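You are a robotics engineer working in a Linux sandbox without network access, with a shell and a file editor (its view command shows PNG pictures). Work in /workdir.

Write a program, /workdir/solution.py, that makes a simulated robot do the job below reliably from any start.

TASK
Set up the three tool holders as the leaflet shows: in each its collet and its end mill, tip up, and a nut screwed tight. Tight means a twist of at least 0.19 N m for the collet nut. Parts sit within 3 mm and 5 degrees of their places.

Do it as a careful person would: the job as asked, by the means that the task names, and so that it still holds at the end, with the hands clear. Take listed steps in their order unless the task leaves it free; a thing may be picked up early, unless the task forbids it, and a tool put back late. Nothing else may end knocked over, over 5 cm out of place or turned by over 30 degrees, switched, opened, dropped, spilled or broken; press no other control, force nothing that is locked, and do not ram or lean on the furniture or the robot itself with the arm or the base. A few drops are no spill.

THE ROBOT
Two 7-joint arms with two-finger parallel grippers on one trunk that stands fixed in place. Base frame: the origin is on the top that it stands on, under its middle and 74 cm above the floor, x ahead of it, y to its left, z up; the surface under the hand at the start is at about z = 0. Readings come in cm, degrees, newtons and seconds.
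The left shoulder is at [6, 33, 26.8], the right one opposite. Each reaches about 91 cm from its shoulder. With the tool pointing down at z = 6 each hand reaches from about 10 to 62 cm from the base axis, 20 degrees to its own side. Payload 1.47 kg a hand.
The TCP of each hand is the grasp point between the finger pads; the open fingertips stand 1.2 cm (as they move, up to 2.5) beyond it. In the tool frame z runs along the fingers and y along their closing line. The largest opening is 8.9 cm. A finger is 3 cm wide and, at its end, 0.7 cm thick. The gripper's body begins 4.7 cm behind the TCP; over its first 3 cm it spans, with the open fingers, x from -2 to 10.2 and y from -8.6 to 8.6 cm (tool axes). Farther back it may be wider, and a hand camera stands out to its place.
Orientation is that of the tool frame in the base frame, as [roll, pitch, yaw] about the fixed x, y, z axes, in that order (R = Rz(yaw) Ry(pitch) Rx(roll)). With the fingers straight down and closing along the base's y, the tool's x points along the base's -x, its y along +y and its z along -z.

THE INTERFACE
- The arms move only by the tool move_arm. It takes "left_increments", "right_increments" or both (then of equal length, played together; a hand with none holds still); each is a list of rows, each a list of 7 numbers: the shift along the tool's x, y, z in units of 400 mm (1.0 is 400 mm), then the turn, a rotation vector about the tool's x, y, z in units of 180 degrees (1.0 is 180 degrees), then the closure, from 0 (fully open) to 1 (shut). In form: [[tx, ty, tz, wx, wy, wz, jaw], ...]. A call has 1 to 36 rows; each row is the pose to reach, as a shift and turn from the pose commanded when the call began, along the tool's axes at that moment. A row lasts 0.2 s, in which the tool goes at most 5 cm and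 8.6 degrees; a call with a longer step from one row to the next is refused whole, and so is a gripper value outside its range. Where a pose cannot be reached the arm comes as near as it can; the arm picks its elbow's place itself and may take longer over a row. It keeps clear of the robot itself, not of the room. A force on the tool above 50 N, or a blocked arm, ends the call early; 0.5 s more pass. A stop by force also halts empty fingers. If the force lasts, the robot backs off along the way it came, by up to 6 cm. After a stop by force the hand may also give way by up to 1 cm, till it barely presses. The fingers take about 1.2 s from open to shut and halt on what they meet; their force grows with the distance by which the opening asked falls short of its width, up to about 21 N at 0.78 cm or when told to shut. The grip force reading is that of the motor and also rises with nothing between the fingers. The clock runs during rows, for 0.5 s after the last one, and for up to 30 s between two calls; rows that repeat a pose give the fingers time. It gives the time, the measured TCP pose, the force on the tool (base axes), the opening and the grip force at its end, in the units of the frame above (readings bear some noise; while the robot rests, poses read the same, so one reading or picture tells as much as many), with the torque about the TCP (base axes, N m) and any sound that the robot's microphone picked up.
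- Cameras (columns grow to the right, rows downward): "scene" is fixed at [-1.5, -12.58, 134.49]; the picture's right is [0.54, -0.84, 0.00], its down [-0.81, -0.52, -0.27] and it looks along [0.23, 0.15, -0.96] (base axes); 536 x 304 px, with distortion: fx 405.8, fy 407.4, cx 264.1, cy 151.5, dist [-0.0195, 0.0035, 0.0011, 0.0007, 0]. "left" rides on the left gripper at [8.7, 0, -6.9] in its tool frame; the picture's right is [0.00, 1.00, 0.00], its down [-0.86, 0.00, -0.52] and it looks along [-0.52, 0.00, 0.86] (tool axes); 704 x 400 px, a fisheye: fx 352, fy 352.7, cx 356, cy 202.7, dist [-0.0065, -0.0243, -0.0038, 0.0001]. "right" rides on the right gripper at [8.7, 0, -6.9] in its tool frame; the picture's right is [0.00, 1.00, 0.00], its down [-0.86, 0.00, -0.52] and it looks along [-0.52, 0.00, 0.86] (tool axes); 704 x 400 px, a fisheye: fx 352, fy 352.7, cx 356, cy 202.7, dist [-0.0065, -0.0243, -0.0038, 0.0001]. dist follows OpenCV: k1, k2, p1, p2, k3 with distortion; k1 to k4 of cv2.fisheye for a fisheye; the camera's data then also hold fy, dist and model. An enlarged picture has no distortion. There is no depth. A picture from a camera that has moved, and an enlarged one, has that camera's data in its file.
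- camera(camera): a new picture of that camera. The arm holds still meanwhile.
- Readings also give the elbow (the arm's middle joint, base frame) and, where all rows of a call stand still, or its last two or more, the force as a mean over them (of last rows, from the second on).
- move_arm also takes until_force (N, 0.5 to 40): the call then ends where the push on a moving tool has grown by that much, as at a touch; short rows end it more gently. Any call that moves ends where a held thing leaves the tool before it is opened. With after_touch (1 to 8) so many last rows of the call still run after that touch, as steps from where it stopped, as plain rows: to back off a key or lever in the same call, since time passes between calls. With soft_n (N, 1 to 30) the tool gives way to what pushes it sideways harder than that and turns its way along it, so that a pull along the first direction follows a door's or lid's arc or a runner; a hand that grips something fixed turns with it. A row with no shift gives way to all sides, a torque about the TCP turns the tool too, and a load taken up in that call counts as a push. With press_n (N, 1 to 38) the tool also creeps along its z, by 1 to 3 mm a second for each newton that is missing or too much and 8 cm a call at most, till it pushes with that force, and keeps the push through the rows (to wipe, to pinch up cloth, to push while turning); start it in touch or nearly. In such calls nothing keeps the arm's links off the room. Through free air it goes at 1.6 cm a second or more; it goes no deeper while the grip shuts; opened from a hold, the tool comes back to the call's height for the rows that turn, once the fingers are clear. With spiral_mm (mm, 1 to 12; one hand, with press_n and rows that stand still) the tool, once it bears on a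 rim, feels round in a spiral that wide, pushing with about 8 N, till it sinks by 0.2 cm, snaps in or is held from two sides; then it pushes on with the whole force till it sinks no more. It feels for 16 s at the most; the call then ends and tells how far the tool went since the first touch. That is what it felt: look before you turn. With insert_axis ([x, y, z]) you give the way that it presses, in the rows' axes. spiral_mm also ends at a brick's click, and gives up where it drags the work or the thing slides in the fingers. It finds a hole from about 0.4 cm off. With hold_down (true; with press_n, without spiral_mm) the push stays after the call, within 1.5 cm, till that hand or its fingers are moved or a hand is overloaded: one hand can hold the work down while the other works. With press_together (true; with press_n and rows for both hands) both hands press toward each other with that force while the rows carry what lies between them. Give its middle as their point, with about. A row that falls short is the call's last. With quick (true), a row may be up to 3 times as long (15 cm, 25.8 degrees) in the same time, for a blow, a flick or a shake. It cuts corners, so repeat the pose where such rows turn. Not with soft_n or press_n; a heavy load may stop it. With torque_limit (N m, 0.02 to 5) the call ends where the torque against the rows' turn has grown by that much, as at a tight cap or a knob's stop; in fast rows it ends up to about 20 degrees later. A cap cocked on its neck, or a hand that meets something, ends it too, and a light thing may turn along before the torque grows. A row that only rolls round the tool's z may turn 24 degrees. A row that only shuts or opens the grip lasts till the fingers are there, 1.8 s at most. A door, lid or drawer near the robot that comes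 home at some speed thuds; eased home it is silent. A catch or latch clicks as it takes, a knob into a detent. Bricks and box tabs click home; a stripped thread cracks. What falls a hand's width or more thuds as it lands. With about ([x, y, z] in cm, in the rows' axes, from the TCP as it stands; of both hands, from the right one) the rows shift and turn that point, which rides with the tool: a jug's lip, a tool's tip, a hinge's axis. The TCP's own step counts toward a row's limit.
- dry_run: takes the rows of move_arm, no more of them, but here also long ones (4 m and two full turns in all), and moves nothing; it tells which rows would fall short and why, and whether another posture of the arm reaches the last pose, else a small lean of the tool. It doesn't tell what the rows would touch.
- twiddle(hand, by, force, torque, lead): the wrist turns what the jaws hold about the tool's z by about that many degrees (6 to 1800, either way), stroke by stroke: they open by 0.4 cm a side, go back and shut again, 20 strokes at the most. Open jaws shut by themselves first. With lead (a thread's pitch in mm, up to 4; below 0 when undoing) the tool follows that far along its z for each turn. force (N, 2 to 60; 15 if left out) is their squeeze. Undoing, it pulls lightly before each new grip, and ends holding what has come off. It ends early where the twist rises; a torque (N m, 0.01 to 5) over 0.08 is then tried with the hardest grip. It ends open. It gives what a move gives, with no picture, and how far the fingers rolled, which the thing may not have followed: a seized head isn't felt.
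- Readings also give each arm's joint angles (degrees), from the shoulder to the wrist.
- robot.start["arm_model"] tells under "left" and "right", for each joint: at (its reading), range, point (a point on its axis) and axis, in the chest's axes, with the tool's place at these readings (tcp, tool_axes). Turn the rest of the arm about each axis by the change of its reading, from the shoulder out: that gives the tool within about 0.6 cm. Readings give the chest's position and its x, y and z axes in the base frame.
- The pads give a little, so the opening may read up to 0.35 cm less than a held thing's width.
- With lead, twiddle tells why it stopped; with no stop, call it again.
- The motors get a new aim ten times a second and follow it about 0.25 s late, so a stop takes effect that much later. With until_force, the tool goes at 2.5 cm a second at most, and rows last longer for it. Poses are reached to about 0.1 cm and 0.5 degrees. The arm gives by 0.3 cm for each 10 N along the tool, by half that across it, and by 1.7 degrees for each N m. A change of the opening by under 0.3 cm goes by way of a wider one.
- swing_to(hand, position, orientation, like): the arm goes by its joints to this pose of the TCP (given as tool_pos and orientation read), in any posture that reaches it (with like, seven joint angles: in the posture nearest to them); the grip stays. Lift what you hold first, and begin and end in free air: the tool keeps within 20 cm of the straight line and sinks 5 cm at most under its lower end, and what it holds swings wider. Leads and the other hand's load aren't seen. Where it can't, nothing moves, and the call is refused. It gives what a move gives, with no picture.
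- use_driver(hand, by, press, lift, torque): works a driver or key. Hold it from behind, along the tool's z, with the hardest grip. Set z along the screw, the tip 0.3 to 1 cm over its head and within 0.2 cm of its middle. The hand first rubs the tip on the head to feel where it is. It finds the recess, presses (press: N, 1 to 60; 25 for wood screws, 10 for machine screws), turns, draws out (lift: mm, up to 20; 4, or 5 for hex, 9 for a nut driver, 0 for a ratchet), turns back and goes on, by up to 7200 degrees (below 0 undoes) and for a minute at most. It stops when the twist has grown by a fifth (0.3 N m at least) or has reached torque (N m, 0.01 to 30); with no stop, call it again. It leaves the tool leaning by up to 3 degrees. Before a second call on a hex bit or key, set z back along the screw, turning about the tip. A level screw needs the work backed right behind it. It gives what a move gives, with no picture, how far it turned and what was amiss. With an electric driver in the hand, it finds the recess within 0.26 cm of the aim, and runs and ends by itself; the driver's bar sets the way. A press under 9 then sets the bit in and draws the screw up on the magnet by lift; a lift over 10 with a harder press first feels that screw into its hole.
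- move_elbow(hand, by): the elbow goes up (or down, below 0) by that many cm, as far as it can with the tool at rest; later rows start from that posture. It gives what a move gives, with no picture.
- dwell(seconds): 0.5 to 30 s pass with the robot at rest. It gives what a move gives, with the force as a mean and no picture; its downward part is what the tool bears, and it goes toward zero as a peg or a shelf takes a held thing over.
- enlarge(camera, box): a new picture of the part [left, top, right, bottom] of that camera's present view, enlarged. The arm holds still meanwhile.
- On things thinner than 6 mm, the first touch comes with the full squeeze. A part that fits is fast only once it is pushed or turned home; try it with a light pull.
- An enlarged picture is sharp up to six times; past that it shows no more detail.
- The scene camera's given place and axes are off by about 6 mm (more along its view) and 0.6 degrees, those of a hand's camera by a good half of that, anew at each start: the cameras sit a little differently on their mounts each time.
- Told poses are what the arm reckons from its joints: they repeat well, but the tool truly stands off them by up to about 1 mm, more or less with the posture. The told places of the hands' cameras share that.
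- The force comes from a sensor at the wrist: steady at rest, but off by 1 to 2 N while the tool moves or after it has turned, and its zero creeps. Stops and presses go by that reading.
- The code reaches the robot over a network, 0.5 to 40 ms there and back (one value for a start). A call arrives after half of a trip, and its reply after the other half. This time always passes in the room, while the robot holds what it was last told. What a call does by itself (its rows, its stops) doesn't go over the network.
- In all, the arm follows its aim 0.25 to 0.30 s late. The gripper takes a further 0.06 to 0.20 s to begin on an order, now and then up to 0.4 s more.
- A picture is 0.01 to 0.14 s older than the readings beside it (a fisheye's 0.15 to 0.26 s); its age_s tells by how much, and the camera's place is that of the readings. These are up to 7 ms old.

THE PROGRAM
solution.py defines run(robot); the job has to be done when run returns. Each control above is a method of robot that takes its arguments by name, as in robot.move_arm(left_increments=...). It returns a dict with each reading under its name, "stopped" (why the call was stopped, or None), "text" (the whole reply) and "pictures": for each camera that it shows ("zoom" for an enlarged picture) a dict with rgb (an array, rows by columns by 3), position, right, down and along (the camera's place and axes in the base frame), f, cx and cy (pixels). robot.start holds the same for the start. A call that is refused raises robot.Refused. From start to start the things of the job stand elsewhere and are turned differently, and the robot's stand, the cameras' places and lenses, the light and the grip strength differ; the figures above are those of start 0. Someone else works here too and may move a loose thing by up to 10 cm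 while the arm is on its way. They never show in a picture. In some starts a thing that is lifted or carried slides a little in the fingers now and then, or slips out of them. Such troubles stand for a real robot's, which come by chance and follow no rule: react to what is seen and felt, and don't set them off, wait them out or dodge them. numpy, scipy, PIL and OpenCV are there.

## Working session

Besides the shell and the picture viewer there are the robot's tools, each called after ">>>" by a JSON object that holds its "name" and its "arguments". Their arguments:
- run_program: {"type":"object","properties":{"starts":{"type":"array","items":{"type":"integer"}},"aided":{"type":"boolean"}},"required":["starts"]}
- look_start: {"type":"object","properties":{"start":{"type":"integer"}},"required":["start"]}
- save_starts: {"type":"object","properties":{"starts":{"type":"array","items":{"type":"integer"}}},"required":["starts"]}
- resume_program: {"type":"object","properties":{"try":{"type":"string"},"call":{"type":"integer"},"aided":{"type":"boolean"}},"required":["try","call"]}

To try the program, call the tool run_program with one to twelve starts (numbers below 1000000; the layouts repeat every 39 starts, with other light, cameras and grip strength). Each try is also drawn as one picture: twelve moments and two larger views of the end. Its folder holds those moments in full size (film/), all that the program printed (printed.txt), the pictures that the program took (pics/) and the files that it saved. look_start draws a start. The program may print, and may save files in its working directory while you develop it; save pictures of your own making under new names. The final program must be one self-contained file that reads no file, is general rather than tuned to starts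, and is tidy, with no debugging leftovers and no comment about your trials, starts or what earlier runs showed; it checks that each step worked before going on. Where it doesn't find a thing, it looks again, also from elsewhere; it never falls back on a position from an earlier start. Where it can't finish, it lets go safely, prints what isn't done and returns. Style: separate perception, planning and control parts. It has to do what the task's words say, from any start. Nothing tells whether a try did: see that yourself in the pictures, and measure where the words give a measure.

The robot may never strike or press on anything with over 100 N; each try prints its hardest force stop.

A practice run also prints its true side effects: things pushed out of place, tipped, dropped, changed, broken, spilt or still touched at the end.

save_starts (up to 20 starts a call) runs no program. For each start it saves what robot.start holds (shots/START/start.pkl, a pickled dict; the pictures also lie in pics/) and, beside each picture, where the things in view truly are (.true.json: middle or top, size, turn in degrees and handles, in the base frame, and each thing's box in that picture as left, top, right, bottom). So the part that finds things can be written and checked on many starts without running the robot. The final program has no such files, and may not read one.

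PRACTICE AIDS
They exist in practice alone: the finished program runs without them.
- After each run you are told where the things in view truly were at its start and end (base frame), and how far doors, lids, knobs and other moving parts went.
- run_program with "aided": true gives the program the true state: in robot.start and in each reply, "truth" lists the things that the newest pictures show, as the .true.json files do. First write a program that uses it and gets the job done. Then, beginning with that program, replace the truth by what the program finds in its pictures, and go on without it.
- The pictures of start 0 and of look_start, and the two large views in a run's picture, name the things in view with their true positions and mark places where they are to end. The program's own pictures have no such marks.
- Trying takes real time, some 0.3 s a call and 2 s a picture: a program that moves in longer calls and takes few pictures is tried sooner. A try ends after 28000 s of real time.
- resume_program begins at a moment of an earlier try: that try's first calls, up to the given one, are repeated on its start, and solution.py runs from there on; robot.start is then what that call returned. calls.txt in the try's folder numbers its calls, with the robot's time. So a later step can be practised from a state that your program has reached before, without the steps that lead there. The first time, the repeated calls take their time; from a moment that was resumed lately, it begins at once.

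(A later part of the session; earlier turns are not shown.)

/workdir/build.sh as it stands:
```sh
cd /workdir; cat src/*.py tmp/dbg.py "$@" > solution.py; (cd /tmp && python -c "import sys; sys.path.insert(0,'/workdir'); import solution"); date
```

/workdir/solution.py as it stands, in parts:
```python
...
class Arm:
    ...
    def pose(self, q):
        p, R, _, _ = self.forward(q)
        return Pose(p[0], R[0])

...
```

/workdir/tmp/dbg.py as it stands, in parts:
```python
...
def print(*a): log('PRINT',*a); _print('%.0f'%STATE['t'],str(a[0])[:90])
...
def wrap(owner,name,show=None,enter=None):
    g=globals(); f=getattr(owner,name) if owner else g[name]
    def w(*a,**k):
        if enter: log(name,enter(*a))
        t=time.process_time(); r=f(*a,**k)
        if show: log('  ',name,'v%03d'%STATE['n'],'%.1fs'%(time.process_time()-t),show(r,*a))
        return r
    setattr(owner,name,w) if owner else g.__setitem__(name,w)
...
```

>>> {"name": "run_program", "arguments": {"starts": [200,201,202,203,204,205,206,207,208,209,210,211]}}

```text
start 200: the program ran to its end; ended at 872 s after 416 calls; force stops 0; side effects: none; picture: runs/026_start200/film.png
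truly, at the start (base frame, cm): setting block middle [20.9, 5.2, 6.7], turned 73.0 degrees; small collet middle [43.9, 28.2, 2.9], turned 113.0 degrees; small end mill middle [26.9, -16.5, 4.6], turned -90.0 degrees; medium collet middle [31.6, 42.1, 2.1], turned -131.0 degrees; medium end mill middle [33.9, -19.5, 5.0], turned -90.0 degrees; large collet middle [42.4, 22.4, 2.9], turned 165.0 degrees; large end mill middle [40.9, -22.5, 5.4], turned -90.0 degrees; collet nut middle [44.9, 14.3, 1.1], turned -44.0 degrees; collet nut middle [43.8, 4.4, 1.1], turned 173.0 degrees; collet nut middle [44.1, 41.8, 1.1], turned 17.0 degrees; blue t-shirt middle [61.9, -34.3, 4.4], its own corners (two of the hem, then the upper outer ends) [[61.8, -22.0, 0.2], [62.6, -36.2, 0.1], [52.3, -24.1, 0.1], [67.6, -27.1, 0.1]], the middle of its top edge [58.5, -47.9, 0.5], 13% lying open; end mill board middle [33.5, -19.5, 1.7], turned -90.0 degrees; leaflet middle [66.4, 2.8, 13.3], turned -89.0 degrees; collet board middle [33.5, 30.5, 0.9], turned -90.0 degrees
truly, at the end (base frame, cm): setting block middle [20.9, 5.2, 6.7], turned 73.0 degrees; small collet middle [22.0, -4.0, 12.4], turned 5.0 degrees; medium collet middle [15.6, 6.8, 12.4], turned 76.0 degrees; large collet middle [26.9, 12.3, 12.4], turned -169.0 degrees; large end mill middle [26.9, 12.3, 14.9], turned -40.0 degrees; collet nut middle [15.6, 6.8, 13.3], turned -84.0 degrees; collet nut middle [22.0, -4.0, 13.3], turned 143.0 degrees; collet nut middle [26.9, 12.3, 13.3], turned -106.0 degrees; collet board middle [33.5, 30.5, 0.9], turned -90.0 degrees; end mill board middle [33.5, -19.5, 1.7], turned -90.0 degrees; grey t-shirt middle [61.4, 45.2, 5.4], its own corners (two of the hem, then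 the upper outer ends) [[58.5, 36.4, 0.2], [60.3, 41.2, 0.1], [67.5, 34.9, 1.7], [65.7, 38.0, 0.5]], the middle of its top edge [61.9, 48.2, 9.8], 10% lying open; blue t-shirt middle [61.9, -34.3, 4.4], its own corners (two of the hem, then the upper outer ends) [[61.8, -22.0, 0.2], [62.6, -36.2, 0.1], [52.3, -24.1, 0.1], [67.6, -27.1, 0.1]], the middle of its top edge [58.5, -47.9, 0.5], 13% lying open
nut: the hand does not get down to it: the pose is out of reach
nut: the hand does not get down to it: the pose is out of reach
nut: the hand does not get down to it: the pose is out of reach
nut: the hand does not get down to it: the pose is out of reach
nut: the hand does not get down to it: the pose is out of reach
nut: the hand does not get down to it: the pose is out of reach
All three holders are set up and tight.

start 201: the program ran to its end; ended at 890 s after 416 calls; force stops 0; side effects: none; picture: runs/026_start201/film.png
truly, at the start (base frame, cm): setting block middle [30.2, 5.6, 6.7], turned 16.0 degrees; small collet middle [30.6, 42.6, 2.1], turned -33.0 degrees; small end mill middle [26.9, -16.5, 4.6], turned -90.0 degrees; medium collet middle [48.7, 26.8, 2.1], turned -101.0 degrees; medium end mill middle [33.9, -19.5, 5.0], turned -90.0 degrees; large collet middle [49.0, 19.1, 2.1], turned 103.0 degrees; large end mill middle [40.9, -22.5, 5.4], turned -90.0 degrees; collet nut middle [31.6, 24.2, 2.0], turned -2.0 degrees; collet nut middle [22.4, 42.8, 1.1], turned -167.0 degrees; collet nut middle [20.7, 32.7, 1.6], turned 167.0 degrees; collet board middle [33.5, 30.5, 0.9], turned -90.0 degrees; end mill board middle [33.5, -19.5, 1.7], turned -90.0 degrees; leaflet middle [63.9, 5.0, 13.3], turned -90.0 degrees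; grey t-shirt middle [61.4, 45.2, 5.4], its own corners (two of the hem, then the upper outer ends) [[58.5, 36.4, 0.2], [60.3, 41.2, 0.1], [67.6, 34.9, 1.7], [65.7, 37.9, 0.5]], the middle of its top edge [61.9, 48.1, 9.8], 10% lying open; blue t-shirt middle [61.9, -34.3, 4.4], its own corners (two of the hem, then the upper outer ends) [[61.8, -22.0, 0.2], [62.6, -36.2, 0.1], [52.3, -24.2, 0.1], [67.6, -27.2, 0.1]], the middle of its top edge [58.5, -48.0, 0.5], 13% lying open
truly, at the end (base frame, cm): setting block middle [30.2, 5.6, 6.7], turned 16.0 degrees; small collet middle [23.0, -0.2, 12.4], turned -122.0 degrees; small end mill middle [23.0, -0.2, 14.1], turned -71.0 degrees; medium collet middle [28.7, 11.0, 12.4], turned -150.0 degrees; medium end mill middle [28.6, 11.0, 14.5], turned -52.0 degrees; large collet middle [39.3, 4.4, 12.4], turned 108.0 degrees; large end mill middle [39.3, 4.3, 14.9], turned -53.0 degrees; collet nut middle [23.0, -0.2, 13.3], turned -179.0 degrees; collet nut middle [28.7, 10.9, 13.3], turned 78.0 degrees; collet nut middle [39.3, 4.4, 13.3], turned -174.0 degrees; collet board middle [33.5, 30.5, 0.9], turned -90.0 degrees; end mill board middle [33.5, -19.5, 1.7], turned -90.0 degrees; grey t-shirt middle [61.4, 45.2, 5.4], its own corners (two of the hem, then the upper outer ends) [[58.5, 36.4, 0.2], [60.3, 41.2, 0.1], [67.6, 34.9, 1.7], [65.7, 37.9, 0.5]], the middle of its top edge [61.9, 48.1, 9.8], 10% lying open; blue t-shirt middle [61.9, -34.3, 4.4], its own corners (two of the hem, then the upper outer ends) [[61.8, -22.0, 0.2], [62.6, -36.2, 0.1], [52.3, -24.2, 0.1], [67.6, -27.2, 0.1]], the middle of its top edge [58.5, -48.0, 0.5], 13% lying open
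small collet: it is not seen where it was
nut: it has slipped out of the fingers
nut: the hand does not get down to it: the pose is out of reach
nut: the hand does not get down to it: the pose is out of reach
All three holders are set up and tight.

start 202: the program ran to its end; ended at 877 s after 383 calls; force stops 0; side effects: none; picture: runs/026_start202/film.png
truly, at the start (base frame, cm): setting block middle [32.0, -5.0, 6.7], turned -90.0 degrees; small collet middle [44.9, 33.1, 2.1], turned -39.0 degrees; small end mill middle [26.9, -26.5, 4.6], turned -90.0 degrees; medium collet middle [17.8, 5.6, 2.1], turned -41.0 degrees; medium end mill middle [33.9, -29.5, 5.0], turned -90.0 degrees; large collet middle [38.3, 10.3, 2.3], turned 17.0 degrees; large end mill middle [40.9, -32.5, 5.4], turned -90.0 degrees; collet nut middle [36.4, 29.7, 1.8], turned 36.0 degrees; collet nut middle [25.0, 31.9, 1.1], turned 123.0 degrees; collet nut middle [46.0, -2.0, 1.1], turned -174.0 degrees; leaflet middle [62.3, 1.0, 13.3], turned -87.0 degrees; blue t-shirt middle [61.9, -44.3, 4.4], its own corners (two of the hem, then the upper outer ends) [[61.8, -32.0, 0.2], [62.6, -46.2, 0.1], [52.3, -34.1, 0.1], [67.6, -37.1, 0.1]], the middle of its top edge [58.5, -57.9, 0.5], 13% lying open; collet board middle [33.5, 20.5, 0.9], turned -90.0 degrees; end mill board middle [33.5, -29.5, 1.7], turned -90.0 degrees
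truly, at the end (base frame, cm): setting block middle [32.0, -5.0, 6.7], turned -90.0 degrees; small collet middle [28.3, 3.5, 12.4], turned -97.0 degrees; small end mill middle [28.3, 3.5, 14.1], turned -50.0 degrees; medium collet middle [37.5, -5.0, 12.4], turned -52.0 degrees; medium end mill middle [37.5, -5.0, 14.5], turned -58.0 degrees; large collet middle [28.3, -13.5, 12.4], turned -76.0 degrees; large end mill middle [28.3, -13.5, 14.9], turned -53.0 degrees; collet nut middle [37.5, -5.0, 13.3], turned -103.0 degrees; collet nut middle [28.3, -13.5, 13.3], turned 93.0 degrees; collet nut middle [28.3, 3.5, 13.3], turned -95.0 degrees; end mill board middle [33.5, -29.5, 1.7], turned -90.0 degrees; collet board middle [33.5, 20.5, 0.9], turned -90.0 degrees; grey t-shirt middle [61.3, 35.2, 5.4], its own corners (two of the hem, then the upper outer ends) [[58.5, 26.4, 0.2], [60.3, 31.2, 0.1], [67.5, 24.9, 1.6], [65.7, 28.0, 0.5]], the middle of its top edge [61.8, 38.1, 9.8], 10% lying open; blue t-shirt middle [61.9, -44.3, 4.4], its own corners (two of the hem, then the upper outer ends) [[61.8, -32.0, 0.2], [62.6, -46.2, 0.1], [52.3, -34.1, 0.1], [67.6, -37.1, 0.1]], the middle of its top edge [58.5, -57.9, 0.5], 13% lying open
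All three holders are set up and tight.

start 203: the program ran to its end; ended at 970 s after 480 calls; force stops 0; side effects: none; picture: runs/026_start203/film.png
truly, at the start (base frame, cm): setting block middle [32.0, -6.8, 6.7], turned -89.0 degrees; small collet middle [20.3, 16.3, 2.1], turned -123.0 degrees; small end mill middle [27.5, -26.3, 4.6], turned -93.0 degrees; medium collet middle [46.0, 25.1, 2.1], turned -159.0 degrees; medium end mill middle [34.3, -29.6, 5.0], turned -93.0 degrees; large collet middle [33.2, 18.5, 3.0], turned -160.0 degrees; large end mill middle [41.2, -32.9, 5.4], turned -93.0 degrees; collet nut middle [48.0, 7.6, 1.1], turned -71.0 degrees; collet nut middle [35.9, 33.5, 1.1], turned -116.0 degrees; collet nut middle [19.3, 27.6, 1.1], turned 50.0 degrees; leaflet middle [64.4, -9.9, 13.3], turned -93.0 degrees; end mill board middle [33.9, -29.6, 1.7], turned -93.0 degrees; collet board middle [33.5, 20.5, 0.9], turned -90.0 degrees
truly, at the end (base frame, cm): setting block middle [32.0, -6.8, 6.7], turned -89.0 degrees; small collet middle [28.2, 1.7, 12.4], turned -113.0 degrees; small end mill middle [28.2, 1.7, 14.1], turned -143.0 degrees; medium collet middle [37.5, -6.7, 12.4], turned 145.0 degrees; medium end mill middle [37.5, -6.7, 14.5], turned -65.0 degrees; large collet middle [28.5, -15.3, 12.4], turned -164.0 degrees; large end mill middle [28.5, -15.3, 14.9], turned -43.0 degrees; collet nut middle [28.2, 1.7, 13.3], turned -85.0 degrees; collet nut middle [37.5, -6.7, 13.3], turned 121.0 degrees; collet nut middle [28.4, -15.3, 13.3], turned 85.0 degrees; end mill board middle [33.9, -29.6, 1.7], turned -93.0 degrees; collet board middle [33.5, 20.5, 0.9], turned -90.0 degrees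; grey t-shirt middle [61.4, 35.2, 5.4], its own corners (two of the hem, then the upper outer ends) [[58.5, 26.4, 0.2], [60.3, 31.2, 0.1], [67.5, 24.9, 1.7], [65.7, 28.0, 0.5]], the middle of its top edge [61.9, 38.2, 9.8], 10% lying open; blue t-shirt middle [61.9, -44.3, 4.4], its own corners (two of the hem, then the upper outer ends) [[61.8, -32.0, 0.2], [62.6, -46.2, 0.1], [52.3, -34.1, 0.1], [67.6, -37.1, 0.1]], the middle of its top edge [58.5, -57.9, 0.5], 13% lying open
small end mill: it has slipped out of the fingers
solution.py:1765: UserWarning: Gimbal lock detected. Setting third angle to zero since it is not possible to uniquely determine all angles.
  why = next(filter(None, (hand.swing(q) for q in route)), None) if route else "no clear way is found"
small end mill: the small holder is not where it was
nut: it has slipped out of the fingers
nut: the hand does not get down to it: the pose is out of reach
nut: the hand does not get down to it: the pose is out of reach
All three holders are set up and tight.

start 204: the program ran to its end; ended at 896 s after 414 calls; force stops 0; side effects: none; picture: runs/026_start204/film.png
truly, at the start (base frame, cm): setting block middle [17.6, 3.6, 6.7], turned 89.0 degrees; small collet middle [48.9, 29.4, 2.1], turned 150.0 degrees; small end mill middle [28.4, -16.4, 4.6], turned -87.0 degrees; medium collet middle [48.8, 15.5, 2.1], turned 36.0 degrees; medium end mill middle [35.5, -19.1, 5.0], turned -87.0 degrees; large collet middle [34.3, 18.6, 1.5], turned -180.0 degrees; large end mill middle [42.6, -21.7, 5.4], turned -87.0 degrees; collet nut middle [45.0, 43.2, 1.1], turned 142.0 degrees; collet nut middle [44.4, 22.0, 1.6], turned -104.0 degrees; collet nut middle [28.9, 43.2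, 1.1], turned -166.0 degrees; blue t-shirt middle [61.9, -34.3, 4.4], its own corners (two of the hem, then the upper outer ends) [[61.8, -22.0, 0.2], [62.6, -36.2, 0.1], [52.3, -24.1, 0.1], [67.6, -27.1, 0.1]], the middle of its top edge [58.5, -47.9, 0.5], 13% lying open; end mill board middle [35.1, -19.1, 1.7], turned -87.0 degrees; leaflet middle [62.6, 6.1, 13.3], turned -90.0 degrees; collet board middle [33.5, 30.5, 0.9], turned -90.0 degrees
truly, at the end (base frame, cm): setting block middle [17.6, 3.6, 6.7], turned 89.0 degrees; small collet middle [21.1, -5.0, 12.4], turned 65.0 degrees; small end mill middle [21.1, -5.0, 14.1], turned -69.0 degrees; medium collet middle [12.0, 3.7, 12.4], turned 11.0 degrees; medium end mill middle [12.0, 3.7, 14.5], turned -36.0 degrees; large collet middle [21.4, 12.1, 12.4], turned 18.0 degrees; large end mill middle [21.4, 12.1, 14.9], turned -32.0 degrees; collet nut middle [21.1, -4.9, 13.3], turned 16.0 degrees; collet nut middle [12.0, 3.7, 13.3], turned -154.0 degrees; collet nut middle [21.4, 12.1, 13.3], turned 61.0 degrees; collet board middle [33.5, 30.5, 0.9], turned -90.0 degrees; end mill board middle [35.1, -19.1, 1.7], turned -87.0 degrees; grey t-shirt middle [61.4, 45.2, 5.4], its own corners (two of the hem, then the upper outer ends) [[58.5, 36.4, 0.2], [60.3, 41.2, 0.1], [67.5, 34.9, 1.7], [65.7, 38.0, 0.5]], the middle of its top edge [61.9, 48.2, 9.8], 10% lying open; blue t-shirt middle [61.9, -34.3, 4.4], its own corners (two of the hem, then the upper outer ends) [[61.8, -22.0, 0.2], [62.6, -36.2, 0.1], [52.3, -24.1, 0.1], [67.6, -27.1, 0.1]], the middle of its top edge [58.5, -47.9, 0.5], 13% lying open
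nut: the hand does not get down to it: the pose is out of reach
nut: the hand does not get down to it: the pose is out of reach
nut: the hand does not get down to it: the pose is out of reach
nut: the hand does not get down to it: the pose is out of reach
All three holders are set up and tight.

start 205: the program ran to its end; ended at 984 s after 459 calls; force stops 0; side effects: none; picture: runs/026_start205/film.png
truly, at the start (base frame, cm): setting block middle [29.2, 2.9, 6.7], turned 8.0 degrees; small collet middle [18.7, 34.4, 2.1], turned 53.0 degrees; small end mill middle [26.9, -16.5, 4.6], turned -90.0 degrees; medium collet middle [27.6, 28.4, 3.0], turned -35.0 degrees; medium end mill middle [33.9, -19.5, 5.0], turned -90.0 degrees; large collet middle [47.4, 27.3, 2.1], turned -133.0 degrees; large end mill middle [40.9, -22.5, 5.4], turned -90.0 degrees; collet nut middle [21.2, 42.6, 1.1], turned 28.0 degrees; collet nut middle [18.5, 27.9, 1.1], turned 100.0 degrees; collet nut middle [47.5, 18.0, 1.1], turned 88.0 degrees; leaflet middle [63.9, 2.4, 13.3], turned -91.0 degrees; end mill board middle [33.5, -19.5, 1.7], turned -90.0 degrees; collet board middle [33.5, 30.5, 0.9], turned -90.0 degrees; blue t-shirt middle [61.9, -34.3, 4.4], its own corners (two of the hem, then the upper outer ends) [[61.8, -22.0, 0.2], [62.6, -36.2, 0.1], [52.3, -24.1, 0.1], [67.6, -27.1, 0.1]], the middle of its top edge [58.5, -47.9, 0.5], 13% lying open; grey t-shirt middle [61.4, 45.2, 5.4], its own corners (two of the hem, then the upper outer ends) [[58.5, 36.4, 0.2], [60.3, 41.2, 0.1], [67.5, 34.9, 1.7], [65.7, 38.0, 0.5]], the middle of its top edge [61.9, 48.2, 9.8], 10% lying open
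truly, at the end (base frame, cm): setting block middle [29.2, 2.9, 6.7], turned 8.0 degrees; medium end mill middle [28.5, 8.4, 14.5], turned -52.0 degrees; large collet middle [38.1, 0.4, 12.4], turned 177.0 degrees; large end mill middle [38.1, 0.4, 14.9], turned -56.0 degrees; collet nut middle [28.5, 8.4, 13.3], turned -65.0 degrees; collet nut middle [38.1, 0.4, 13.3], turned 141.0 degrees; collet board middle [33.5, 30.5, 0.9], turned -90.0 degrees; end mill board middle [33.5, -19.5, 1.7], turned -90.0 degrees; grey t-shirt middle [61.4, 45.2, 5.4], its own corners (two of the hem, then the upper outer ends) [[58.5, 36.4, 0.2], [60.3, 41.2, 0.1], [67.5, 34.9, 1.7], [65.7, 38.0, 0.5]], the middle of its top edge [61.9, 48.2, 9.8], 10% lying open; blue t-shirt middle [61.9, -34.3, 4.4], its own corners (two of the hem, then the upper outer ends) [[61.8, -22.0, 0.2], [62.6, -36.2, 0.1], [52.3, -24.1, 0.1], [67.6, -27.1, 0.1]], the middle of its top edge [58.5, -47.9, 0.5], 13% lying open
small collet: it has slipped out of the fingers
small collet: it has slipped out of the fingers
nut: the hand does not get down to it: the pose is out of reach
nut: the hand does not get down to it: the pose is out of reach
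All three holders are set up and tight.

start 206: the program ran to its end; ended at 843 s after 380 calls; force stops 0; side effects: none; picture: runs/026_start206/film.png
truly, at the start (base frame, cm): setting block middle [31.9, 0.0, 6.7], turned -90.0 degrees; small collet middle [48.6, 11.1, 2.1], turned -151.0 degrees; small end mill middle [26.9, -21.5, 4.6], turned -90.0 degrees; medium collet middle [39.9, 23.9, 2.9], turned 100.0 degrees; medium end mill middle [33.9, -24.5, 5.0], turned -90.0 degrees; large collet middle [46.8, -9.6, 2.1], turned 51.0 degrees; large end mill middle [40.9, -27.5, 5.4], turned -90.0 degrees; collet nut middle [47.7, 23.3, 1.1], turned 22.0 degrees; collet nut middle [19.5, 18.2, 1.1], turned -146.0 degrees; collet nut middle [46.7, 3.0, 1.1], turned -116.0 degrees; blue t-shirt middle [61.9, -39.3, 4.4], its own corners (two of the hem, then the upper outer ends) [[61.8, -27.0, 0.2], [62.6, -41.2, 0.1], [52.3, -29.2, 0.1], [67.6, -32.2, 0.1]], the middle of its top edge [58.5, -53.0, 0.5], 13% lying open; leaflet middle [62.9, 4.3, 13.3], turned -88.0 degrees; end mill board middle [33.5, -24.5, 1.7], turned -90.0 degrees; collet board middle [33.5, 25.5, 0.9], turned -90.0 degrees
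truly, at the end (base frame, cm): setting block middle [31.9, 0.0, 6.7], turned -90.0 degrees; small collet middle [28.3, 8.5, 12.4], turned -166.0 degrees; medium collet middle [37.5, 0.0, 12.4], turned 89.0 degrees; medium end mill middle [37.5, 0.0, 14.5], turned -59.0 degrees; large collet middle [28.3, -8.5, 12.4], turned 96.0 degrees; large end mill middle [28.3, -8.5, 14.9], turned -48.0 degrees; collet nut middle [37.5, 0.0, 13.3], turned -23.0 degrees; collet nut middle [28.3, -8.5, 13.3], turned -99.0 degrees; collet nut middle [28.3, 8.5, 13.3], turned -146.0 degrees; collet board middle [33.5, 25.5, 0.9], turned -90.0 degrees; end mill board middle [33.5, -24.5, 1.7], turned -90.0 degrees; grey t-shirt middle [61.4, 40.2, 5.4], its own corners (two of the hem, then the upper outer ends) [[58.5, 31.4, 0.2], [60.3, 36.2, 0.1], [67.6, 29.9, 1.7], [65.7, 32.9, 0.5]], the middle of its top edge [61.9, 43.1, 9.8], 10% lying open; blue t-shirt middle [61.9, -39.3, 4.4], its own corners (two of the hem, then the upper outer ends) [[61.8, -27.0, 0.2], [62.6, -41.2, 0.1], [52.3, -29.2, 0.1], [67.6, -32.2, 0.1]], the middle of its top edge [58.5, -53.0, 0.5], 13% lying open
nut: the hand does not get down to it: the pose is out of reach
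All three holders are set up and tight.

start 207: the program ran to its end; ended at 895 s after 409 calls; force stops 0; side effects: none; picture: runs/026_start207/film.png
truly, at the start (base frame, cm): setting block middle [27.7, 1.9, 6.7], turned -17.0 degrees; small collet middle [47.3, 16.5, 2.1], turned -74.0 degrees; small end mill middle [26.9, -21.5, 4.6], turned -90.0 degrees; medium collet middle [49.2, 23.6, 1.5], turned 95.0 degrees; medium end mill middle [33.9, -24.5, 5.0], turned -90.0 degrees; large collet middle [31.4, 22.3, 2.9], turned 165.0 degrees; large end mill middle [40.9, -27.5, 5.4], turned -90.0 degrees; collet nut middle [18.7, 28.1, 1.1], turned 137.0 degrees; collet nut middle [42.1, 36.8, 1.1], turned -10.0 degrees; collet nut middle [40.7, 29.6, 2.1], turned -90.0 degrees; end mill board middle [33.5, -24.5, 1.7], turned -90.0 degrees; collet board middle [33.4, 25.3, 0.9], turned -90.0 degrees; leaflet middle [64.4, -3.3, 13.3], turned -95.0 degrees; blue t-shirt middle [61.9, -39.3, 4.4], its own corners (two of the hem, then the upper outer ends) [[61.8, -27.0, 0.2], [62.6, -41.2, 0.1], [52.3, -29.1, 0.1], [67.6, -32.1, 0.1]], the middle of its top edge [58.5, -52.9, 0.5], 13% lying open
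truly, at the end (base frame, cm): setting block middle [27.7, 1.9, 6.7], turned -17.0 degrees; small collet middle [18.5, 1.0, 12.4], turned -112.0 degrees; medium collet middle [29.4, 7.3, 12.4], turned -55.0 degrees; medium end mill middle [29.4, 7.3, 14.5], turned -49.0 degrees; large collet middle [34.7, -4.1, 12.4], turned 147.0 degrees; large end mill middle [34.7, -4.1, 14.9], turned -46.0 degrees; collet nut middle [34.7, -4.1, 13.3], turned -179.0 degrees; collet nut middle [18.5, 1.0, 13.3], turned -156.0 degrees; collet nut middle [29.4, 7.2, 13.3], turned -67.0 degrees; collet board middle [33.4, 25.3, 0.9], turned -90.0 degrees; end mill board middle [33.5, -24.5, 1.7], turned -90.0 degrees; grey t-shirt middle [61.4, 40.2, 5.4], its own corners (two of the hem, then the upper outer ends) [[58.5, 31.4, 0.2], [60.3, 36.2, 0.1], [67.5, 29.9, 1.7], [65.7, 33.0, 0.5]], the middle of its top edge [61.9, 43.2, 9.8], 10% lying open; blue t-shirt middle [61.9, -39.3, 4.4], its own corners (two of the hem, then the upper outer ends) [[61.8, -27.0, 0.2], [62.6, -41.2, 0.1], [52.3, -29.1, 0.1], [67.6, -32.1, 0.1]], the middle of its top edge [58.5, -52.9, 0.5], 13% lying open
nut: the hand does not get down to it: the pose is out of reach
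nut: the hand does not get down to it: the pose is out of reach
nut: the hand does not get down to it: the pose is out of reach
All three holders are set up and tight.

start 208: the program ran to its end; ended at 888 s after 399 calls; force stops 0; side effects: none; picture: runs/026_start208/film.png
truly, at the start (base frame, cm): setting block middle [32.4, -8.9, 6.7], turned -93.0 degrees; small collet middle [24.8, 29.2, 2.1], turned 78.0 degrees; small end mill middle [26.9, -31.5, 4.6], turned -90.0 degrees; medium collet middle [48.8, 17.0, 1.5], turned -91.0 degrees; medium end mill middle [33.9, -34.5, 5.0], turned -90.0 degrees; large collet middle [37.6, 20.7, 2.9], turned -31.0 degrees; large end mill middle [40.9, -37.5, 5.4], turned -90.0 degrees; collet nut middle [17.1, 8.7, 1.1], turned -136.0 degrees; collet nut middle [22.7, 23.0, 1.7], turned 96.0 degrees; collet nut middle [48.1, -5.0, 1.1], turned -123.0 degrees; leaflet middle [64.9, -5.3, 13.3], turned -89.0 degrees; end mill board middle [33.5, -34.5, 1.7], turned -90.0 degrees; collet board middle [33.7, 15.3, 0.9], turned -91.0 degrees; blue t-shirt middle [61.9, -49.3, 4.4], its own corners (two of the hem, then the upper outer ends) [[61.8, -37.0, 0.2], [62.6, -51.2, 0.1], [52.3, -39.2, 0.1], [67.6, -42.2, 0.1]], the middle of its top edge [58.5, -63.0, 0.5], 13% lying open; grey t-shirt middle [61.4, 30.2, 5.4], its own corners (two of the hem, then the upper outer ends) [[58.5, 21.4, 0.2], [60.3, 26.2, 0.1], [67.6, 19.9, 1.7], [65.7, 22.9, 0.5]], the middle of its top edge [61.9, 33.1, 9.8], 10% lying open
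truly, at the end (base frame, cm): setting block middle [32.4, -8.9, 6.7], turned -93.0 degrees; small collet middle [29.1, -0.2, 12.4], turned 9.0 degrees; small end mill middle [29.1, -0.2, 14.1], turned -58.0 degrees; medium collet middle [37.9, -9.2, 12.4], turned 145.0 degrees; medium end mill middle [37.9, -9.2, 14.5], turned -51.0 degrees; large collet middle [28.3, -17.2, 12.4], turned -86.0 degrees; large end mill middle [28.3, -17.2, 14.9], turned -43.0 degrees; collet nut middle [37.9, -9.1, 13.3], turned -175.0 degrees; collet nut middle [28.3, -17.2, 13.3], turned 141.0 degrees; collet nut middle [29.1, -0.2, 13.3], turned -60.0 degrees; end mill board middle [33.5, -34.5, 1.7], turned -90.0 degrees; collet board middle [33.7, 15.3, 0.9], turned -91.0 degrees; blue t-shirt middle [61.9, -49.3, 4.4], its own corners (two of the hem, then the upper outer ends) [[61.8, -37.0, 0.2], [62.6, -51.2, 0.1], [52.3, -39.2, 0.1], [67.6, -42.2, 0.1]], the middle of its top edge [58.5, -63.0, 0.5], 13% lying open; grey t-shirt middle [61.4, 30.2, 5.4], its own corners (two of the hem, then the upper outer ends) [[58.5, 21.4, 0.2], [60.3, 26.2, 0.1], [67.5, 19.9, 1.6], [65.7, 22.9, 0.5]], the middle of its top edge [61.9, 33.1, 9.8], 10% lying open
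nut: the hand does not get down to it: the pose is out of reach
nut: the hand does not get down to it: the pose is out of reach
All three holders are set up and tight.

start 209: the program ran to its end; ended at 873 s after 392 calls; force stops 0; side effects: none; picture: runs/026_start209/film.png
truly, at the start (base frame, cm): setting block middle [24.1, -4.3, 6.7], turned -165.0 degrees; small collet middle [22.7, 15.1, 2.9], turned -34.0 degrees; small end mill middle [26.9, -26.5, 4.6], turned -90.0 degrees; medium collet middle [48.1, 14.5, 2.1], turned -165.0 degrees; medium end mill middle [33.9, -29.5, 5.0], turned -90.0 degrees; large collet middle [48.3, 22.5, 2.1], turned -98.0 degrees; large end mill middle [40.9, -32.5, 5.4], turned -90.0 degrees; collet nut middle [41.7, 33.8, 1.1], turned 27.0 degrees; collet nut middle [40.6, 17.3, 2.0], turned 155.0 degrees; collet nut middle [19.2, 22.4, 1.1], turned -109.0 degrees; blue t-shirt middle [61.9, -44.3, 4.4], its own corners (two of the hem, then the upper outer ends) [[61.8, -32.0, 0.2], [62.6, -46.2, 0.1], [52.3, -34.1, 0.1], [67.6, -37.1, 0.1]], the middle of its top edge [58.5, -57.9, 0.5], 13% lying open; end mill board middle [33.5, -29.5, 1.7], turned -90.0 degrees; collet board middle [33.5, 20.5, 0.9], turned -90.0 degrees; leaflet middle [65.3, -0.6, 13.3], turned -86.0 degrees
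truly, at the end (base frame, cm): setting block middle [24.1, -4.3, 6.7], turned -165.0 degrees; small collet middle [31.3, 1.4, 12.4], turned -66.0 degrees; small end mill middle [31.3, 1.4, 14.1], turned -55.0 degrees; medium end mill middle [25.5, -9.7, 14.5], turned -43.0 degrees; large collet middle [14.9, -3.0, 12.4], turned 179.0 degrees; large end mill middle [14.9, -3.0, 14.9], turned -16.0 degrees; collet nut middle [25.5, -9.7, 13.3], turned -37.0 degrees; collet nut middle [31.3, 1.4, 13.3], turned -174.0 degrees; collet nut middle [14.9, -3.0, 13.3], turned -150.0 degrees; end mill board middle [33.5, -29.5, 1.7], turned -90.0 degrees; collet board middle [33.5, 20.5, 0.9], turned -90.0 degrees; grey t-shirt middle [61.4, 35.2, 5.4], its own corners (two of the hem, then the upper outer ends) [[58.5, 26.4, 0.2], [60.3, 31.2, 0.1], [67.5, 24.9, 1.6], [65.7, 28.0, 0.5]], the middle of its top edge [61.9, 38.2, 9.8], 10% lying open; blue t-shirt middle [61.9, -44.3, 4.4], its own corners (two of the hem, then the upper outer ends) [[61.8, -32.0, 0.2], [62.6, -46.2, 0.1], [52.3, -34.1, 0.1], [67.6, -37.1, 0.1]], the middle of its top edge [58.5, -57.9, 0.5], 13% lying open
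nut: the fingers stand at 0.0 cm
All three holders are set up and tight.

start 210: the program ran to its end; ended at 906 s after 429 calls; force stops 0; side effects: none; picture: runs/026_start210/film.png
truly, at the start (base frame, cm): setting block middle [28.9, 8.4, 6.7], turned -170.0 degrees; small collet middle [47.8, 22.4, 2.1], turned 4.0 degrees; small end mill middle [27.0, -16.2, 4.6], turned -85.0 degrees; medium collet middle [30.2, 33.8, 3.0], turned 111.0 degrees; medium end mill middle [34.2, -18.6, 5.0], turned -85.0 degrees; large collet middle [49.4, 1.9, 2.1], turned 106.0 degrees; large end mill middle [41.4, -21.0, 5.4], turned -85.0 degrees; collet nut middle [25.4, 40.6, 1.6], turned -73.0 degrees; collet nut middle [20.4, 26.0, 1.5], turned -7.0 degrees; collet nut middle [47.1, 42.1, 1.1], turned -13.0 degrees; end mill board middle [33.8, -18.6, 1.7], turned -85.0 degrees; blue t-shirt middle [61.9, -34.3, 4.4], its own corners (two of the hem, then the upper outer ends) [[61.8, -22.0, 0.2], [62.6, -36.2, 0.1], [52.3, -24.1, 0.1], [67.6, -27.1, 0.1]], the middle of its top edge [58.5, -47.9, 0.5], 13% lying open; leaflet middle [63.5, 11.2, 13.3], turned -89.0 degrees; collet board middle [33.5, 30.5, 0.9], turned -90.0 degrees
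truly, at the end (base frame, cm): setting block middle [28.9, 8.4, 6.7], turned -170.0 degrees; small collet middle [36.6, 13.5, 12.4], turned 108.0 degrees; small end mill middle [36.6, 13.5, 14.1], turned -65.0 degrees; medium collet middle [29.8, 2.9, 12.4], turned 81.0 degrees; medium end mill middle [29.8, 2.9, 14.5], turned -52.0 degrees; large collet middle [19.9, 10.5, 12.4], turned 108.0 degrees; large end mill middle [19.9, 10.5, 14.9], turned -35.0 degrees; collet nut middle [29.8, 2.9, 13.3], turned 145.0 degrees; collet nut middle [19.9, 10.6, 13.3], turned -15.0 degrees; collet nut middle [36.6, 13.5, 13.3], turned 0.0 degrees; collet board middle [33.5, 30.5, 0.9], turned -90.0 degrees; end mill board middle [33.8, -18.6, 1.7], turned -85.0 degrees; grey t-shirt middle [61.3, 45.2, 5.3], its own corners (two of the hem, then the upper outer ends) [[58.5, 36.4, 0.2], [60.3, 41.2, 0.1], [67.5, 34.9, 1.7], [65.7, 38.0, 0.5]], the middle of its top edge [61.6, 48.0, 9.7], 10% lying open; blue t-shirt middle [61.9, -34.3, 4.4], its own corners (two of the hem, then the upper outer ends) [[61.8, -22.0, 0.2], [62.6, -36.2, 0.1], [52.3, -24.1, 0.1], [67.6, -27.1, 0.1]], the middle of its top edge [58.5, -47.9, 0.5], 13% lying open
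small collet: the fingers stand at 0.0 cm
nut: it is not seen where it was
nut: the hand does not get down to it: the pose is out of reach
nut: the hand does not get down to it: the pose is out of reach
nut: the hand does not get down to it: the pose is out of reach
nut: the hand does not get down to it: the pose is out of reach
All three holders are set up and tight.

start 211: the program ran to its end; ended at 882 s after 396 calls; force stops 0; side effects: none; picture: runs/026_start211/film.png
truly, at the start (base frame, cm): setting block middle [26.4, 5.4, 6.7], turned -79.0 degrees; small collet middle [27.5, 41.8, 2.1], turned 132.0 degrees; small end mill middle [26.9, -16.5, 4.6], turned -90.0 degrees; medium collet middle [46.4, 35.4, 2.1], turned -165.0 degrees; medium end mill middle [33.9, -19.5, 5.0], turned -90.0 degrees; large collet middle [48.6, 5.8, 2.1], turned 121.0 degrees; large end mill middle [40.9, -22.5, 5.4], turned -90.0 degrees; collet nut middle [18.2, 35.3, 1.1], turned 144.0 degrees; collet nut middle [47.3, 16.3, 1.1], turned 169.0 degrees; collet nut middle [40.6, 42.2, 1.1], turned 28.0 degrees; end mill board middle [33.5, -19.5, 1.7], turned -90.0 degrees; leaflet middle [64.0, 1.1, 13.3], turned -85.0 degrees; collet board middle [33.5, 30.5, 0.9], turned -90.0 degrees; blue t-shirt middle [61.9, -34.3, 4.4], its own corners (two of the hem, then the upper outer ends) [[61.8, -22.0, 0.2], [62.6, -36.2, 0.1], [52.3, -24.2, 0.1], [67.6, -27.2, 0.1]], the middle of its top edge [58.5, -48.0, 0.5], 13% lying open
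truly, at the end (base frame, cm): setting block middle [26.4, 5.4, 6.7], turned -79.0 degrees; small collet middle [21.2, 13.1, 12.4], turned -5.0 degrees; small end mill middle [21.2, 13.1, 14.1], turned -53.0 degrees; medium collet middle [31.9, 6.4, 12.4], turned 148.0 degrees; medium end mill middle [31.9, 6.4, 14.5], turned -51.0 degrees; large collet middle [24.5, -3.6, 12.4], turned 105.0 degrees; large end mill middle [24.5, -3.6, 14.9], turned -43.0 degrees; collet nut middle [24.5, -3.6, 13.3], turned 137.0 degrees; collet nut middle [21.2, 13.0, 13.3], turned 162.0 degrees; collet nut middle [31.9, 6.5, 13.3], turned -106.0 degrees; collet board middle [33.5, 30.5, 0.9], turned -90.0 degrees; end mill board middle [33.5, -19.5, 1.7], turned -90.0 degrees; grey t-shirt middle [61.4, 45.2, 5.4], its own corners (two of the hem, then the upper outer ends) [[58.5, 36.4, 0.2], [60.3, 41.2, 0.1], [67.6, 34.9, 1.7], [65.7, 37.9, 0.5]], the middle of its top edge [61.9, 48.1, 9.8], 10% lying open; blue t-shirt middle [61.9, -34.3, 4.4], its own corners (two of the hem, then the upper outer ends) [[61.8, -22.0, 0.2], [62.6, -36.2, 0.1], [52.3, -24.2, 0.1], [67.6, -27.2, 0.1]], the middle of its top edge [58.5, -48.0, 0.5], 13% lying open
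nut: the hand does not get down to it: the pose is out of reach
nut: the hand does not get down to it: the pose is out of reach
All three holders are set up and tight.
```

```bash
cd /workdir; cp solution.py tmp/solution_026.py; python -c "import scipy;print(scipy.__version__)"; cat >> tmp/dbg.py <<'EOF'
wrap(Hand,'screw',lambda r,h,*a:'q%s yaw %.0f'%(np.degrees(h.q).round(),h.pose.yaw),lambda h,*a:'q%s yaw %.0f lim %s'%(np.degrees(h.q).round(),h.pose.yaw,np.degrees(h.arm.limits[6]).round()))
EOF
sh build.sh
```

```text
1.16.1
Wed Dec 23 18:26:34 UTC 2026
```

>>> {"name": "run_program", "arguments": {"starts": [200,203], "aided": true}}

```text
start 200: the program ran to its end; ended at 897 s after 429 calls; force stops 0; side effects: none; picture: runs/027_start200/film.png
truly, at the start (base frame, cm): setting block middle [20.9, 5.2, 6.7], turned 73.0 degrees; small collet middle [43.9, 28.2, 2.9], turned 113.0 degrees; small end mill middle [26.9, -16.5, 4.6], turned -90.0 degrees; medium collet middle [31.6, 42.1, 2.1], turned -131.0 degrees; medium end mill middle [33.9, -19.5, 5.0], turned -90.0 degrees; large collet middle [42.4, 22.4, 2.9], turned 165.0 degrees; large end mill middle [40.9, -22.5, 5.4], turned -90.0 degrees; collet nut middle [44.9, 14.3, 1.1], turned -44.0 degrees; collet nut middle [43.8, 4.4, 1.1], turned 173.0 degrees; collet nut middle [44.1, 41.8, 1.1], turned 17.0 degrees; blue t-shirt middle [61.9, -34.3, 4.4], its own corners (two of the hem, then the upper outer ends) [[61.8, -22.0, 0.2], [62.6, -36.2, 0.1], [52.3, -24.1, 0.1], [67.6, -27.1, 0.1]], the middle of its top edge [58.5, -47.9, 0.5], 13% lying open; end mill board middle [33.5, -19.5, 1.7], turned -90.0 degrees; leaflet middle [66.4, 2.8, 13.3], turned -89.0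 degrees; collet board middle [33.5, 30.5, 0.9], turned -90.0 degrees
truly, at the end (base frame, cm): setting block middle [20.9, 5.2, 6.7], turned 73.0 degrees; small collet middle [22.0, -4.0, 12.4], turned 0.0 degrees; medium collet middle [15.6, 6.8, 12.4], turned 173.0 degrees; large collet middle [26.9, 12.3, 12.4], turned -162.0 degrees; large end mill middle [26.9, 12.3, 14.9], turned -34.0 degrees; collet nut middle [15.6, 6.8, 13.3], turned -88.0 degrees; collet nut middle [22.0, -4.0, 13.3], turned 137.0 degrees; collet nut middle [26.9, 12.3, 13.3], turned -91.0 degrees; collet board middle [33.5, 30.5, 0.9], turned -90.0 degrees; end mill board middle [33.5, -19.5, 1.7], turned -90.0 degrees; grey t-shirt middle [61.4, 45.2, 5.4], its own corners (two of the hem, then the upper outer ends) [[58.5, 36.4, 0.2], [60.3, 41.2, 0.1], [67.5, 34.9, 1.7], [65.7, 38.0, 0.5]], the middle of its top edge [61.9, 48.2, 9.8], 10% lying open; blue t-shirt middle [61.9, -34.3, 4.4], its own corners (two of the hem, then the upper outer ends) [[61.8, -22.0, 0.2], [62.6, -36.2, 0.1], [52.3, -24.1, 0.1], [67.6, -27.1, 0.1]], the middle of its top edge [58.5, -47.9, 0.5], 13% lying open
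146 medium collet: the fingers stand at 0.0 cm
575 nut: the hand does not get down to it: the pose is out of reach
613 nut: the hand does not get down to it: the pose is out of reach
649 nut: the hand does not get down to it: the pose is out of reach
766 nut: the hand does not get down to it: the pose is out of reach
802 nut: the hand does not get down to it: the pose is out of reach
840 nut: the hand does not get down to it: the pose is out of reach
897 All three holders are set up and tight.

start 203: the program ran to its end; ended at 897 s after 417 calls; force stops 0; side effects: none; picture: runs/027_start203/film.png
truly, at the start (base frame, cm): setting block middle [32.0, -6.8, 6.7], turned -89.0 degrees; small collet middle [20.3, 16.3, 2.1], turned -123.0 degrees; small end mill middle [27.5, -26.3, 4.6], turned -93.0 degrees; medium collet middle [46.0, 25.1, 2.1], turned -159.0 degrees; medium end mill middle [34.3, -29.6, 5.0], turned -93.0 degrees; large collet middle [33.2, 18.5, 3.0], turned -160.0 degrees; large end mill middle [41.2, -32.9, 5.4], turned -93.0 degrees; collet nut middle [48.0, 7.6, 1.1], turned -71.0 degrees; collet nut middle [35.9, 33.5, 1.1], turned -116.0 degrees; collet nut middle [19.3, 27.6, 1.1], turned 50.0 degrees; leaflet middle [64.4, -9.9, 13.3], turned -93.0 degrees; end mill board middle [33.9, -29.6, 1.7], turned -93.0 degrees; collet board middle [33.5, 20.5, 0.9], turned -90.0 degrees
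truly, at the end (base frame, cm): setting block middle [32.0, -6.8, 6.7], turned -89.0 degrees; small collet middle [28.2, 1.7, 12.4], turned -119.0 degrees; small end mill middle [28.2, 1.7, 14.1], turned -47.0 degrees; medium collet middle [37.5, -6.7, 12.4], turned 145.0 degrees; medium end mill middle [37.6, -6.7, 14.5], turned -59.0 degrees; large collet middle [28.4, -15.3, 12.4], turned -165.0 degrees; large end mill middle [28.4, -15.3, 14.9], turned -53.0 degrees; collet nut middle [28.2, 1.7, 13.3], turned -106.0 degrees; collet nut middle [37.5, -6.7, 13.3], turned 113.0 degrees; collet nut middle [28.4, -15.3, 13.3], turned 95.0 degrees; end mill board middle [33.9, -29.6, 1.7], turned -93.0 degrees; collet board middle [33.5, 20.5, 0.9], turned -90.0 degrees; grey t-shirt middle [61.4, 35.2, 5.4], its own corners (two of the hem, then the upper outer ends) [[58.5, 26.4, 0.2], [60.3, 31.2, 0.1], [67.5, 24.9, 1.7], [65.7, 28.0, 0.5]], the middle of its top edge [61.9, 38.2, 9.8], 10% lying open; blue t-shirt middle [61.9, -44.3, 4.4], its own corners (two of the hem, then the upper outer ends) [[61.8, -32.0, 0.2], [62.6, -46.2, 0.1], [52.3, -34.1, 0.1], [67.6, -37.1, 0.1]], the middle of its top edge [58.5, -57.9, 0.5], 13% lying open
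504 nut: it has slipped out of the fingers
789 nut: the hand does not get down to it: the pose is out of reach
833 nut: the hand does not get down to it: the pose is out of reach
897 All three holders are set up and tight.
```

```bash
cd /workdir; grep -h "screw\|tighten\|twiddle\|PRINT\|out of reach" runs/027_start200/log.txt | cut -c1-330 | tail -62
```

```text
 145.7 PRINT medium collet: the fingers stand at 0.0 cm
 354.8 tighten small
 363.0 screw q[ 66.  -7.   1. 137.   0.  50.  -3.] yaw -70 lim [-175.  175.]
 393.9     twiddle left [21.98, -4.01, 15.55] F [-0.1, 0.1, 0.1] w 7.44 None ['fingers rolled: 360.0', 'strokes: 4']
 393.9    screw v096 0.0s q[ 52.  -7.  14. 137.   3.  50.  -5.] yaw -70
 395.4 screw q[ 52.  -7.  14. 137.   3.  50.  -5.] yaw -70 lim [-175.  175.]
 426.1     twiddle left [21.91, -4.0, 15.52] F [0.0, -0.1, -0.2] w 7.44 None ['fingers rolled: 360.0', 'strokes: 4']
 426.1    screw v096 0.0s q[ 44.  -8.  22. 138.   4.  49.  -6.] yaw -70
 427.6 screw q[ 44.  -7.  22. 137.   4.  50.  -6.] yaw -70 lim [-175.  175.]
 458.2     twiddle left [21.93, -4.05, 15.37] F [-0.1, -0.1, -0.1] w 7.44 None ['fingers rolled: 360.0', 'strokes: 4']
 458.2    screw v096 0.0s q[ 40.  -8.  27. 137.   4.  50.  -7.] yaw -70
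 459.7 screw q[ 40.  -7.  26. 137.   4.  50.  -7.] yaw -70 lim [-175.  175.]
 490.0     twiddle left [21.95, -4.06, 15.12] F [0.1, 0.1, 0.1] w 7.51 None ['fingers rolled: 360.0', 'strokes: 4']
 490.0    screw v096 0.0s q[ 38.  -7.  29. 137.   4.  50.  -7.] yaw -70
 491.5 screw q[ 38.  -8.  29. 138.   5.  49.  -7.] yaw -70 lim [-175.  175.]
 504.6     twiddle left [21.95, -4.06, 15.21] F [0.2, -0.1, 0.2] w 7.36 the twist at the wrist rose to the torque asked for ['fingers rolled: 1.0', 'strokes: 2']
 504.6    screw v096 0.0s q[ 38.  -8.  28. 138.   5.  49. -14.] yaw -77
 543.6 tighten medium
 551.9 screw q[ 67. -34.   3. 159.   1.  55.  -1.] yaw -70 lim [-175.  175.]
 572.7     twiddle left [15.6, 6.8, 15.57] F [1.0, 1.0, 0.1] w 7.41 None ['fingers rolled: 360.0', 'strokes: 3']
 572.7    screw v108 0.0s q[ 103.  -39.  -32.  159.  -24.   58. -161.] yaw 110
 575.1     move_arm left [15.43, 6.7, 15.6] F [1.2, 1.4, 0.1] w 7.41 None ['left hand out of reach, approached as far as the arm can: row 9 (row 9: joint 2, 7 at its end (1 is at the shoulder); short by 0.1 cm and 3.0 degrees)']
 575.1 PRINT nut: the hand does not get down to it: the pose is out of reach
 588.7 screw q[ 68. -34.   2. 160.   1.  54.  28.] yaw -40 lim [-175.  175.]
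 609.5     twiddle left [15.56, 6.82, 15.43] F [1.0, 0.7, 0.1] w 7.44 None ['fingers rolled: 360.0', 'strokes: 3']
 609.5    screw v109 0.0s q[  98.  -38.  -28.  159.  -20.   57. -134.] yaw 140
 612.9     move_arm left [15.46, 6.76, 15.51] F [1.7, 1.1, -0.2] w 7.44 None ['left hand out of reach, approached as far as the arm can: row 14 (row 14: joint 2, 7 at its end (1 is at the shoulder); short by 0.1 cm and 9.0 degrees)']
 612.9 PRINT nut: the hand does not get down to it: the pose is out of reach
 625.8 screw q[ 68. -33.   2. 160.   1.  54. -31.] yaw -100 lim [-175.  175.]
 647.1     twiddle left [15.64, 6.81, 15.32] F [1.0, 1.1, -0.1] w 7.36 None ['fingers rolled: 360.0', 'strokes: 3']
 647.1    screw v110 0.0s q[ 124.  -52.  -51.  157.  -42.   68. -175.] yaw 80
 648.7     move_arm left [15.47, 6.82, 15.38] F [1.0, 1.1, -0.2] w 7.36 None ['left hand out of reach, approached as far as the arm can: row 5 (row 5: joint 2, 7 at its end (1 is at the shoulder); short by 0.1 cm and 5.0 degrees)']
 648.7 PRINT nut: the hand does not get down to it: the pose is out of reach
 663.2 screw q[ 67. -33.   3. 160.   2.  54.  58.] yaw -10 lim [-175.  175.]
 693.1     twiddle left [15.59, 6.76, 15.12] F [0.5, 0.3, 0.0] w 7.33 the twist at the wrist rose to the torque asked for ['fingers rolled: 315.0', 'strokes: 4']
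 693.1    screw v111 0.0s q[ 84. -34. -14. 160. -10.  54. -51.] yaw -129
 733.7 tighten large
 742.2 screw q[ 45. -30.  -0. 157.   0.  53.   5.] yaw -40 lim [-175.  175.]
 763.2     twiddle left [26.89, 12.2, 15.65] F [0.9, 1.1, -0.1] w 7.36 None ['fingers rolled: 360.0', 'strokes: 3']
 763.2    screw v124 0.0s q[  78.  -35.  -32.  156.  -22.   56. -158.] yaw 140
 765.9     move_arm left [26.83, 12.14, 15.69] F [1.3, 1.3, 0.0] w 7.36 None ['left hand out of reach, approached as far as the arm can: row 10 (row 10: joint 2, 7 at its end (1 is at the shoulder); short by 0.1 cm and 6.0 degrees)']
 765.9 PRINT nut: the hand does not get down to it: the pose is out of reach
 778.6 screw q[ 44. -30.   1. 157.   1.  53. -26.] yaw -70 lim [-175.  175.]
 799.8     twiddle left [26.88, 12.3, 15.49] F [1.1, 1.2, -0.3] w 7.41 None ['fingers rolled: 360.0', 'strokes: 3']
 799.8    screw v125 0.0s q[  95.  -44.  -48.  155.  -36.   63. -176.] yaw 110
 801.5     move_arm left [26.81, 12.23, 15.59] F [1.2, 1.1, -0.3] w 7.41 None ['left hand out of reach, approached as far as the arm can: row 6 (row 6: joint 2, 7 at its end (1 is at the shoulder); short by 0.1 cm and 7.0 degrees)']
 801.5 PRINT nut: the hand does not get down to it: the pose is out of reach
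 815.5 screw q[ 43. -30.   2. 157.   1.  53.  34.] yaw -10 lim [-175.  175.]
 836.2     twiddle left [26.9, 12.24, 15.3] F [0.9, 1.1, 0.0] w 7.44 None ['fingers rolled: 360.0', 'strokes: 3']
 836.2    screw v126 0.0s q[  72.  -33.  -28.  157.  -18.   55. -130.] yaw 170
 839.7     move_arm left [26.77, 12.14, 15.27] F [1.3, 1.7, 0.1] w 7.44 None ['left hand out of reach, approached as far as the arm can: row 14 (row 14: joint 2, 7 at its end (1 is at the shoulder); short by 0.1 cm and 6.0 degrees)']
 839.7 PRINT nut: the hand does not get down to it: the pose is out of reach
 851.8 screw q[ 44. -30.   0. 157.   0.  52. -56.] yaw -100 lim [-175.  175.]
 890.8     twiddle left [26.91, 12.25, 15.17] F [0.1, 0.0, 0.1] w 7.49 the twist at the wrist rose to the torque asked for ['fingers rolled: 337.0', 'strokes: 5']
 890.8    screw v127 0.0s q[ 60. -31. -15. 158. -10.  53. -49.] yaw -102
 896.6 PRINT All three holders are set up and tight.
```

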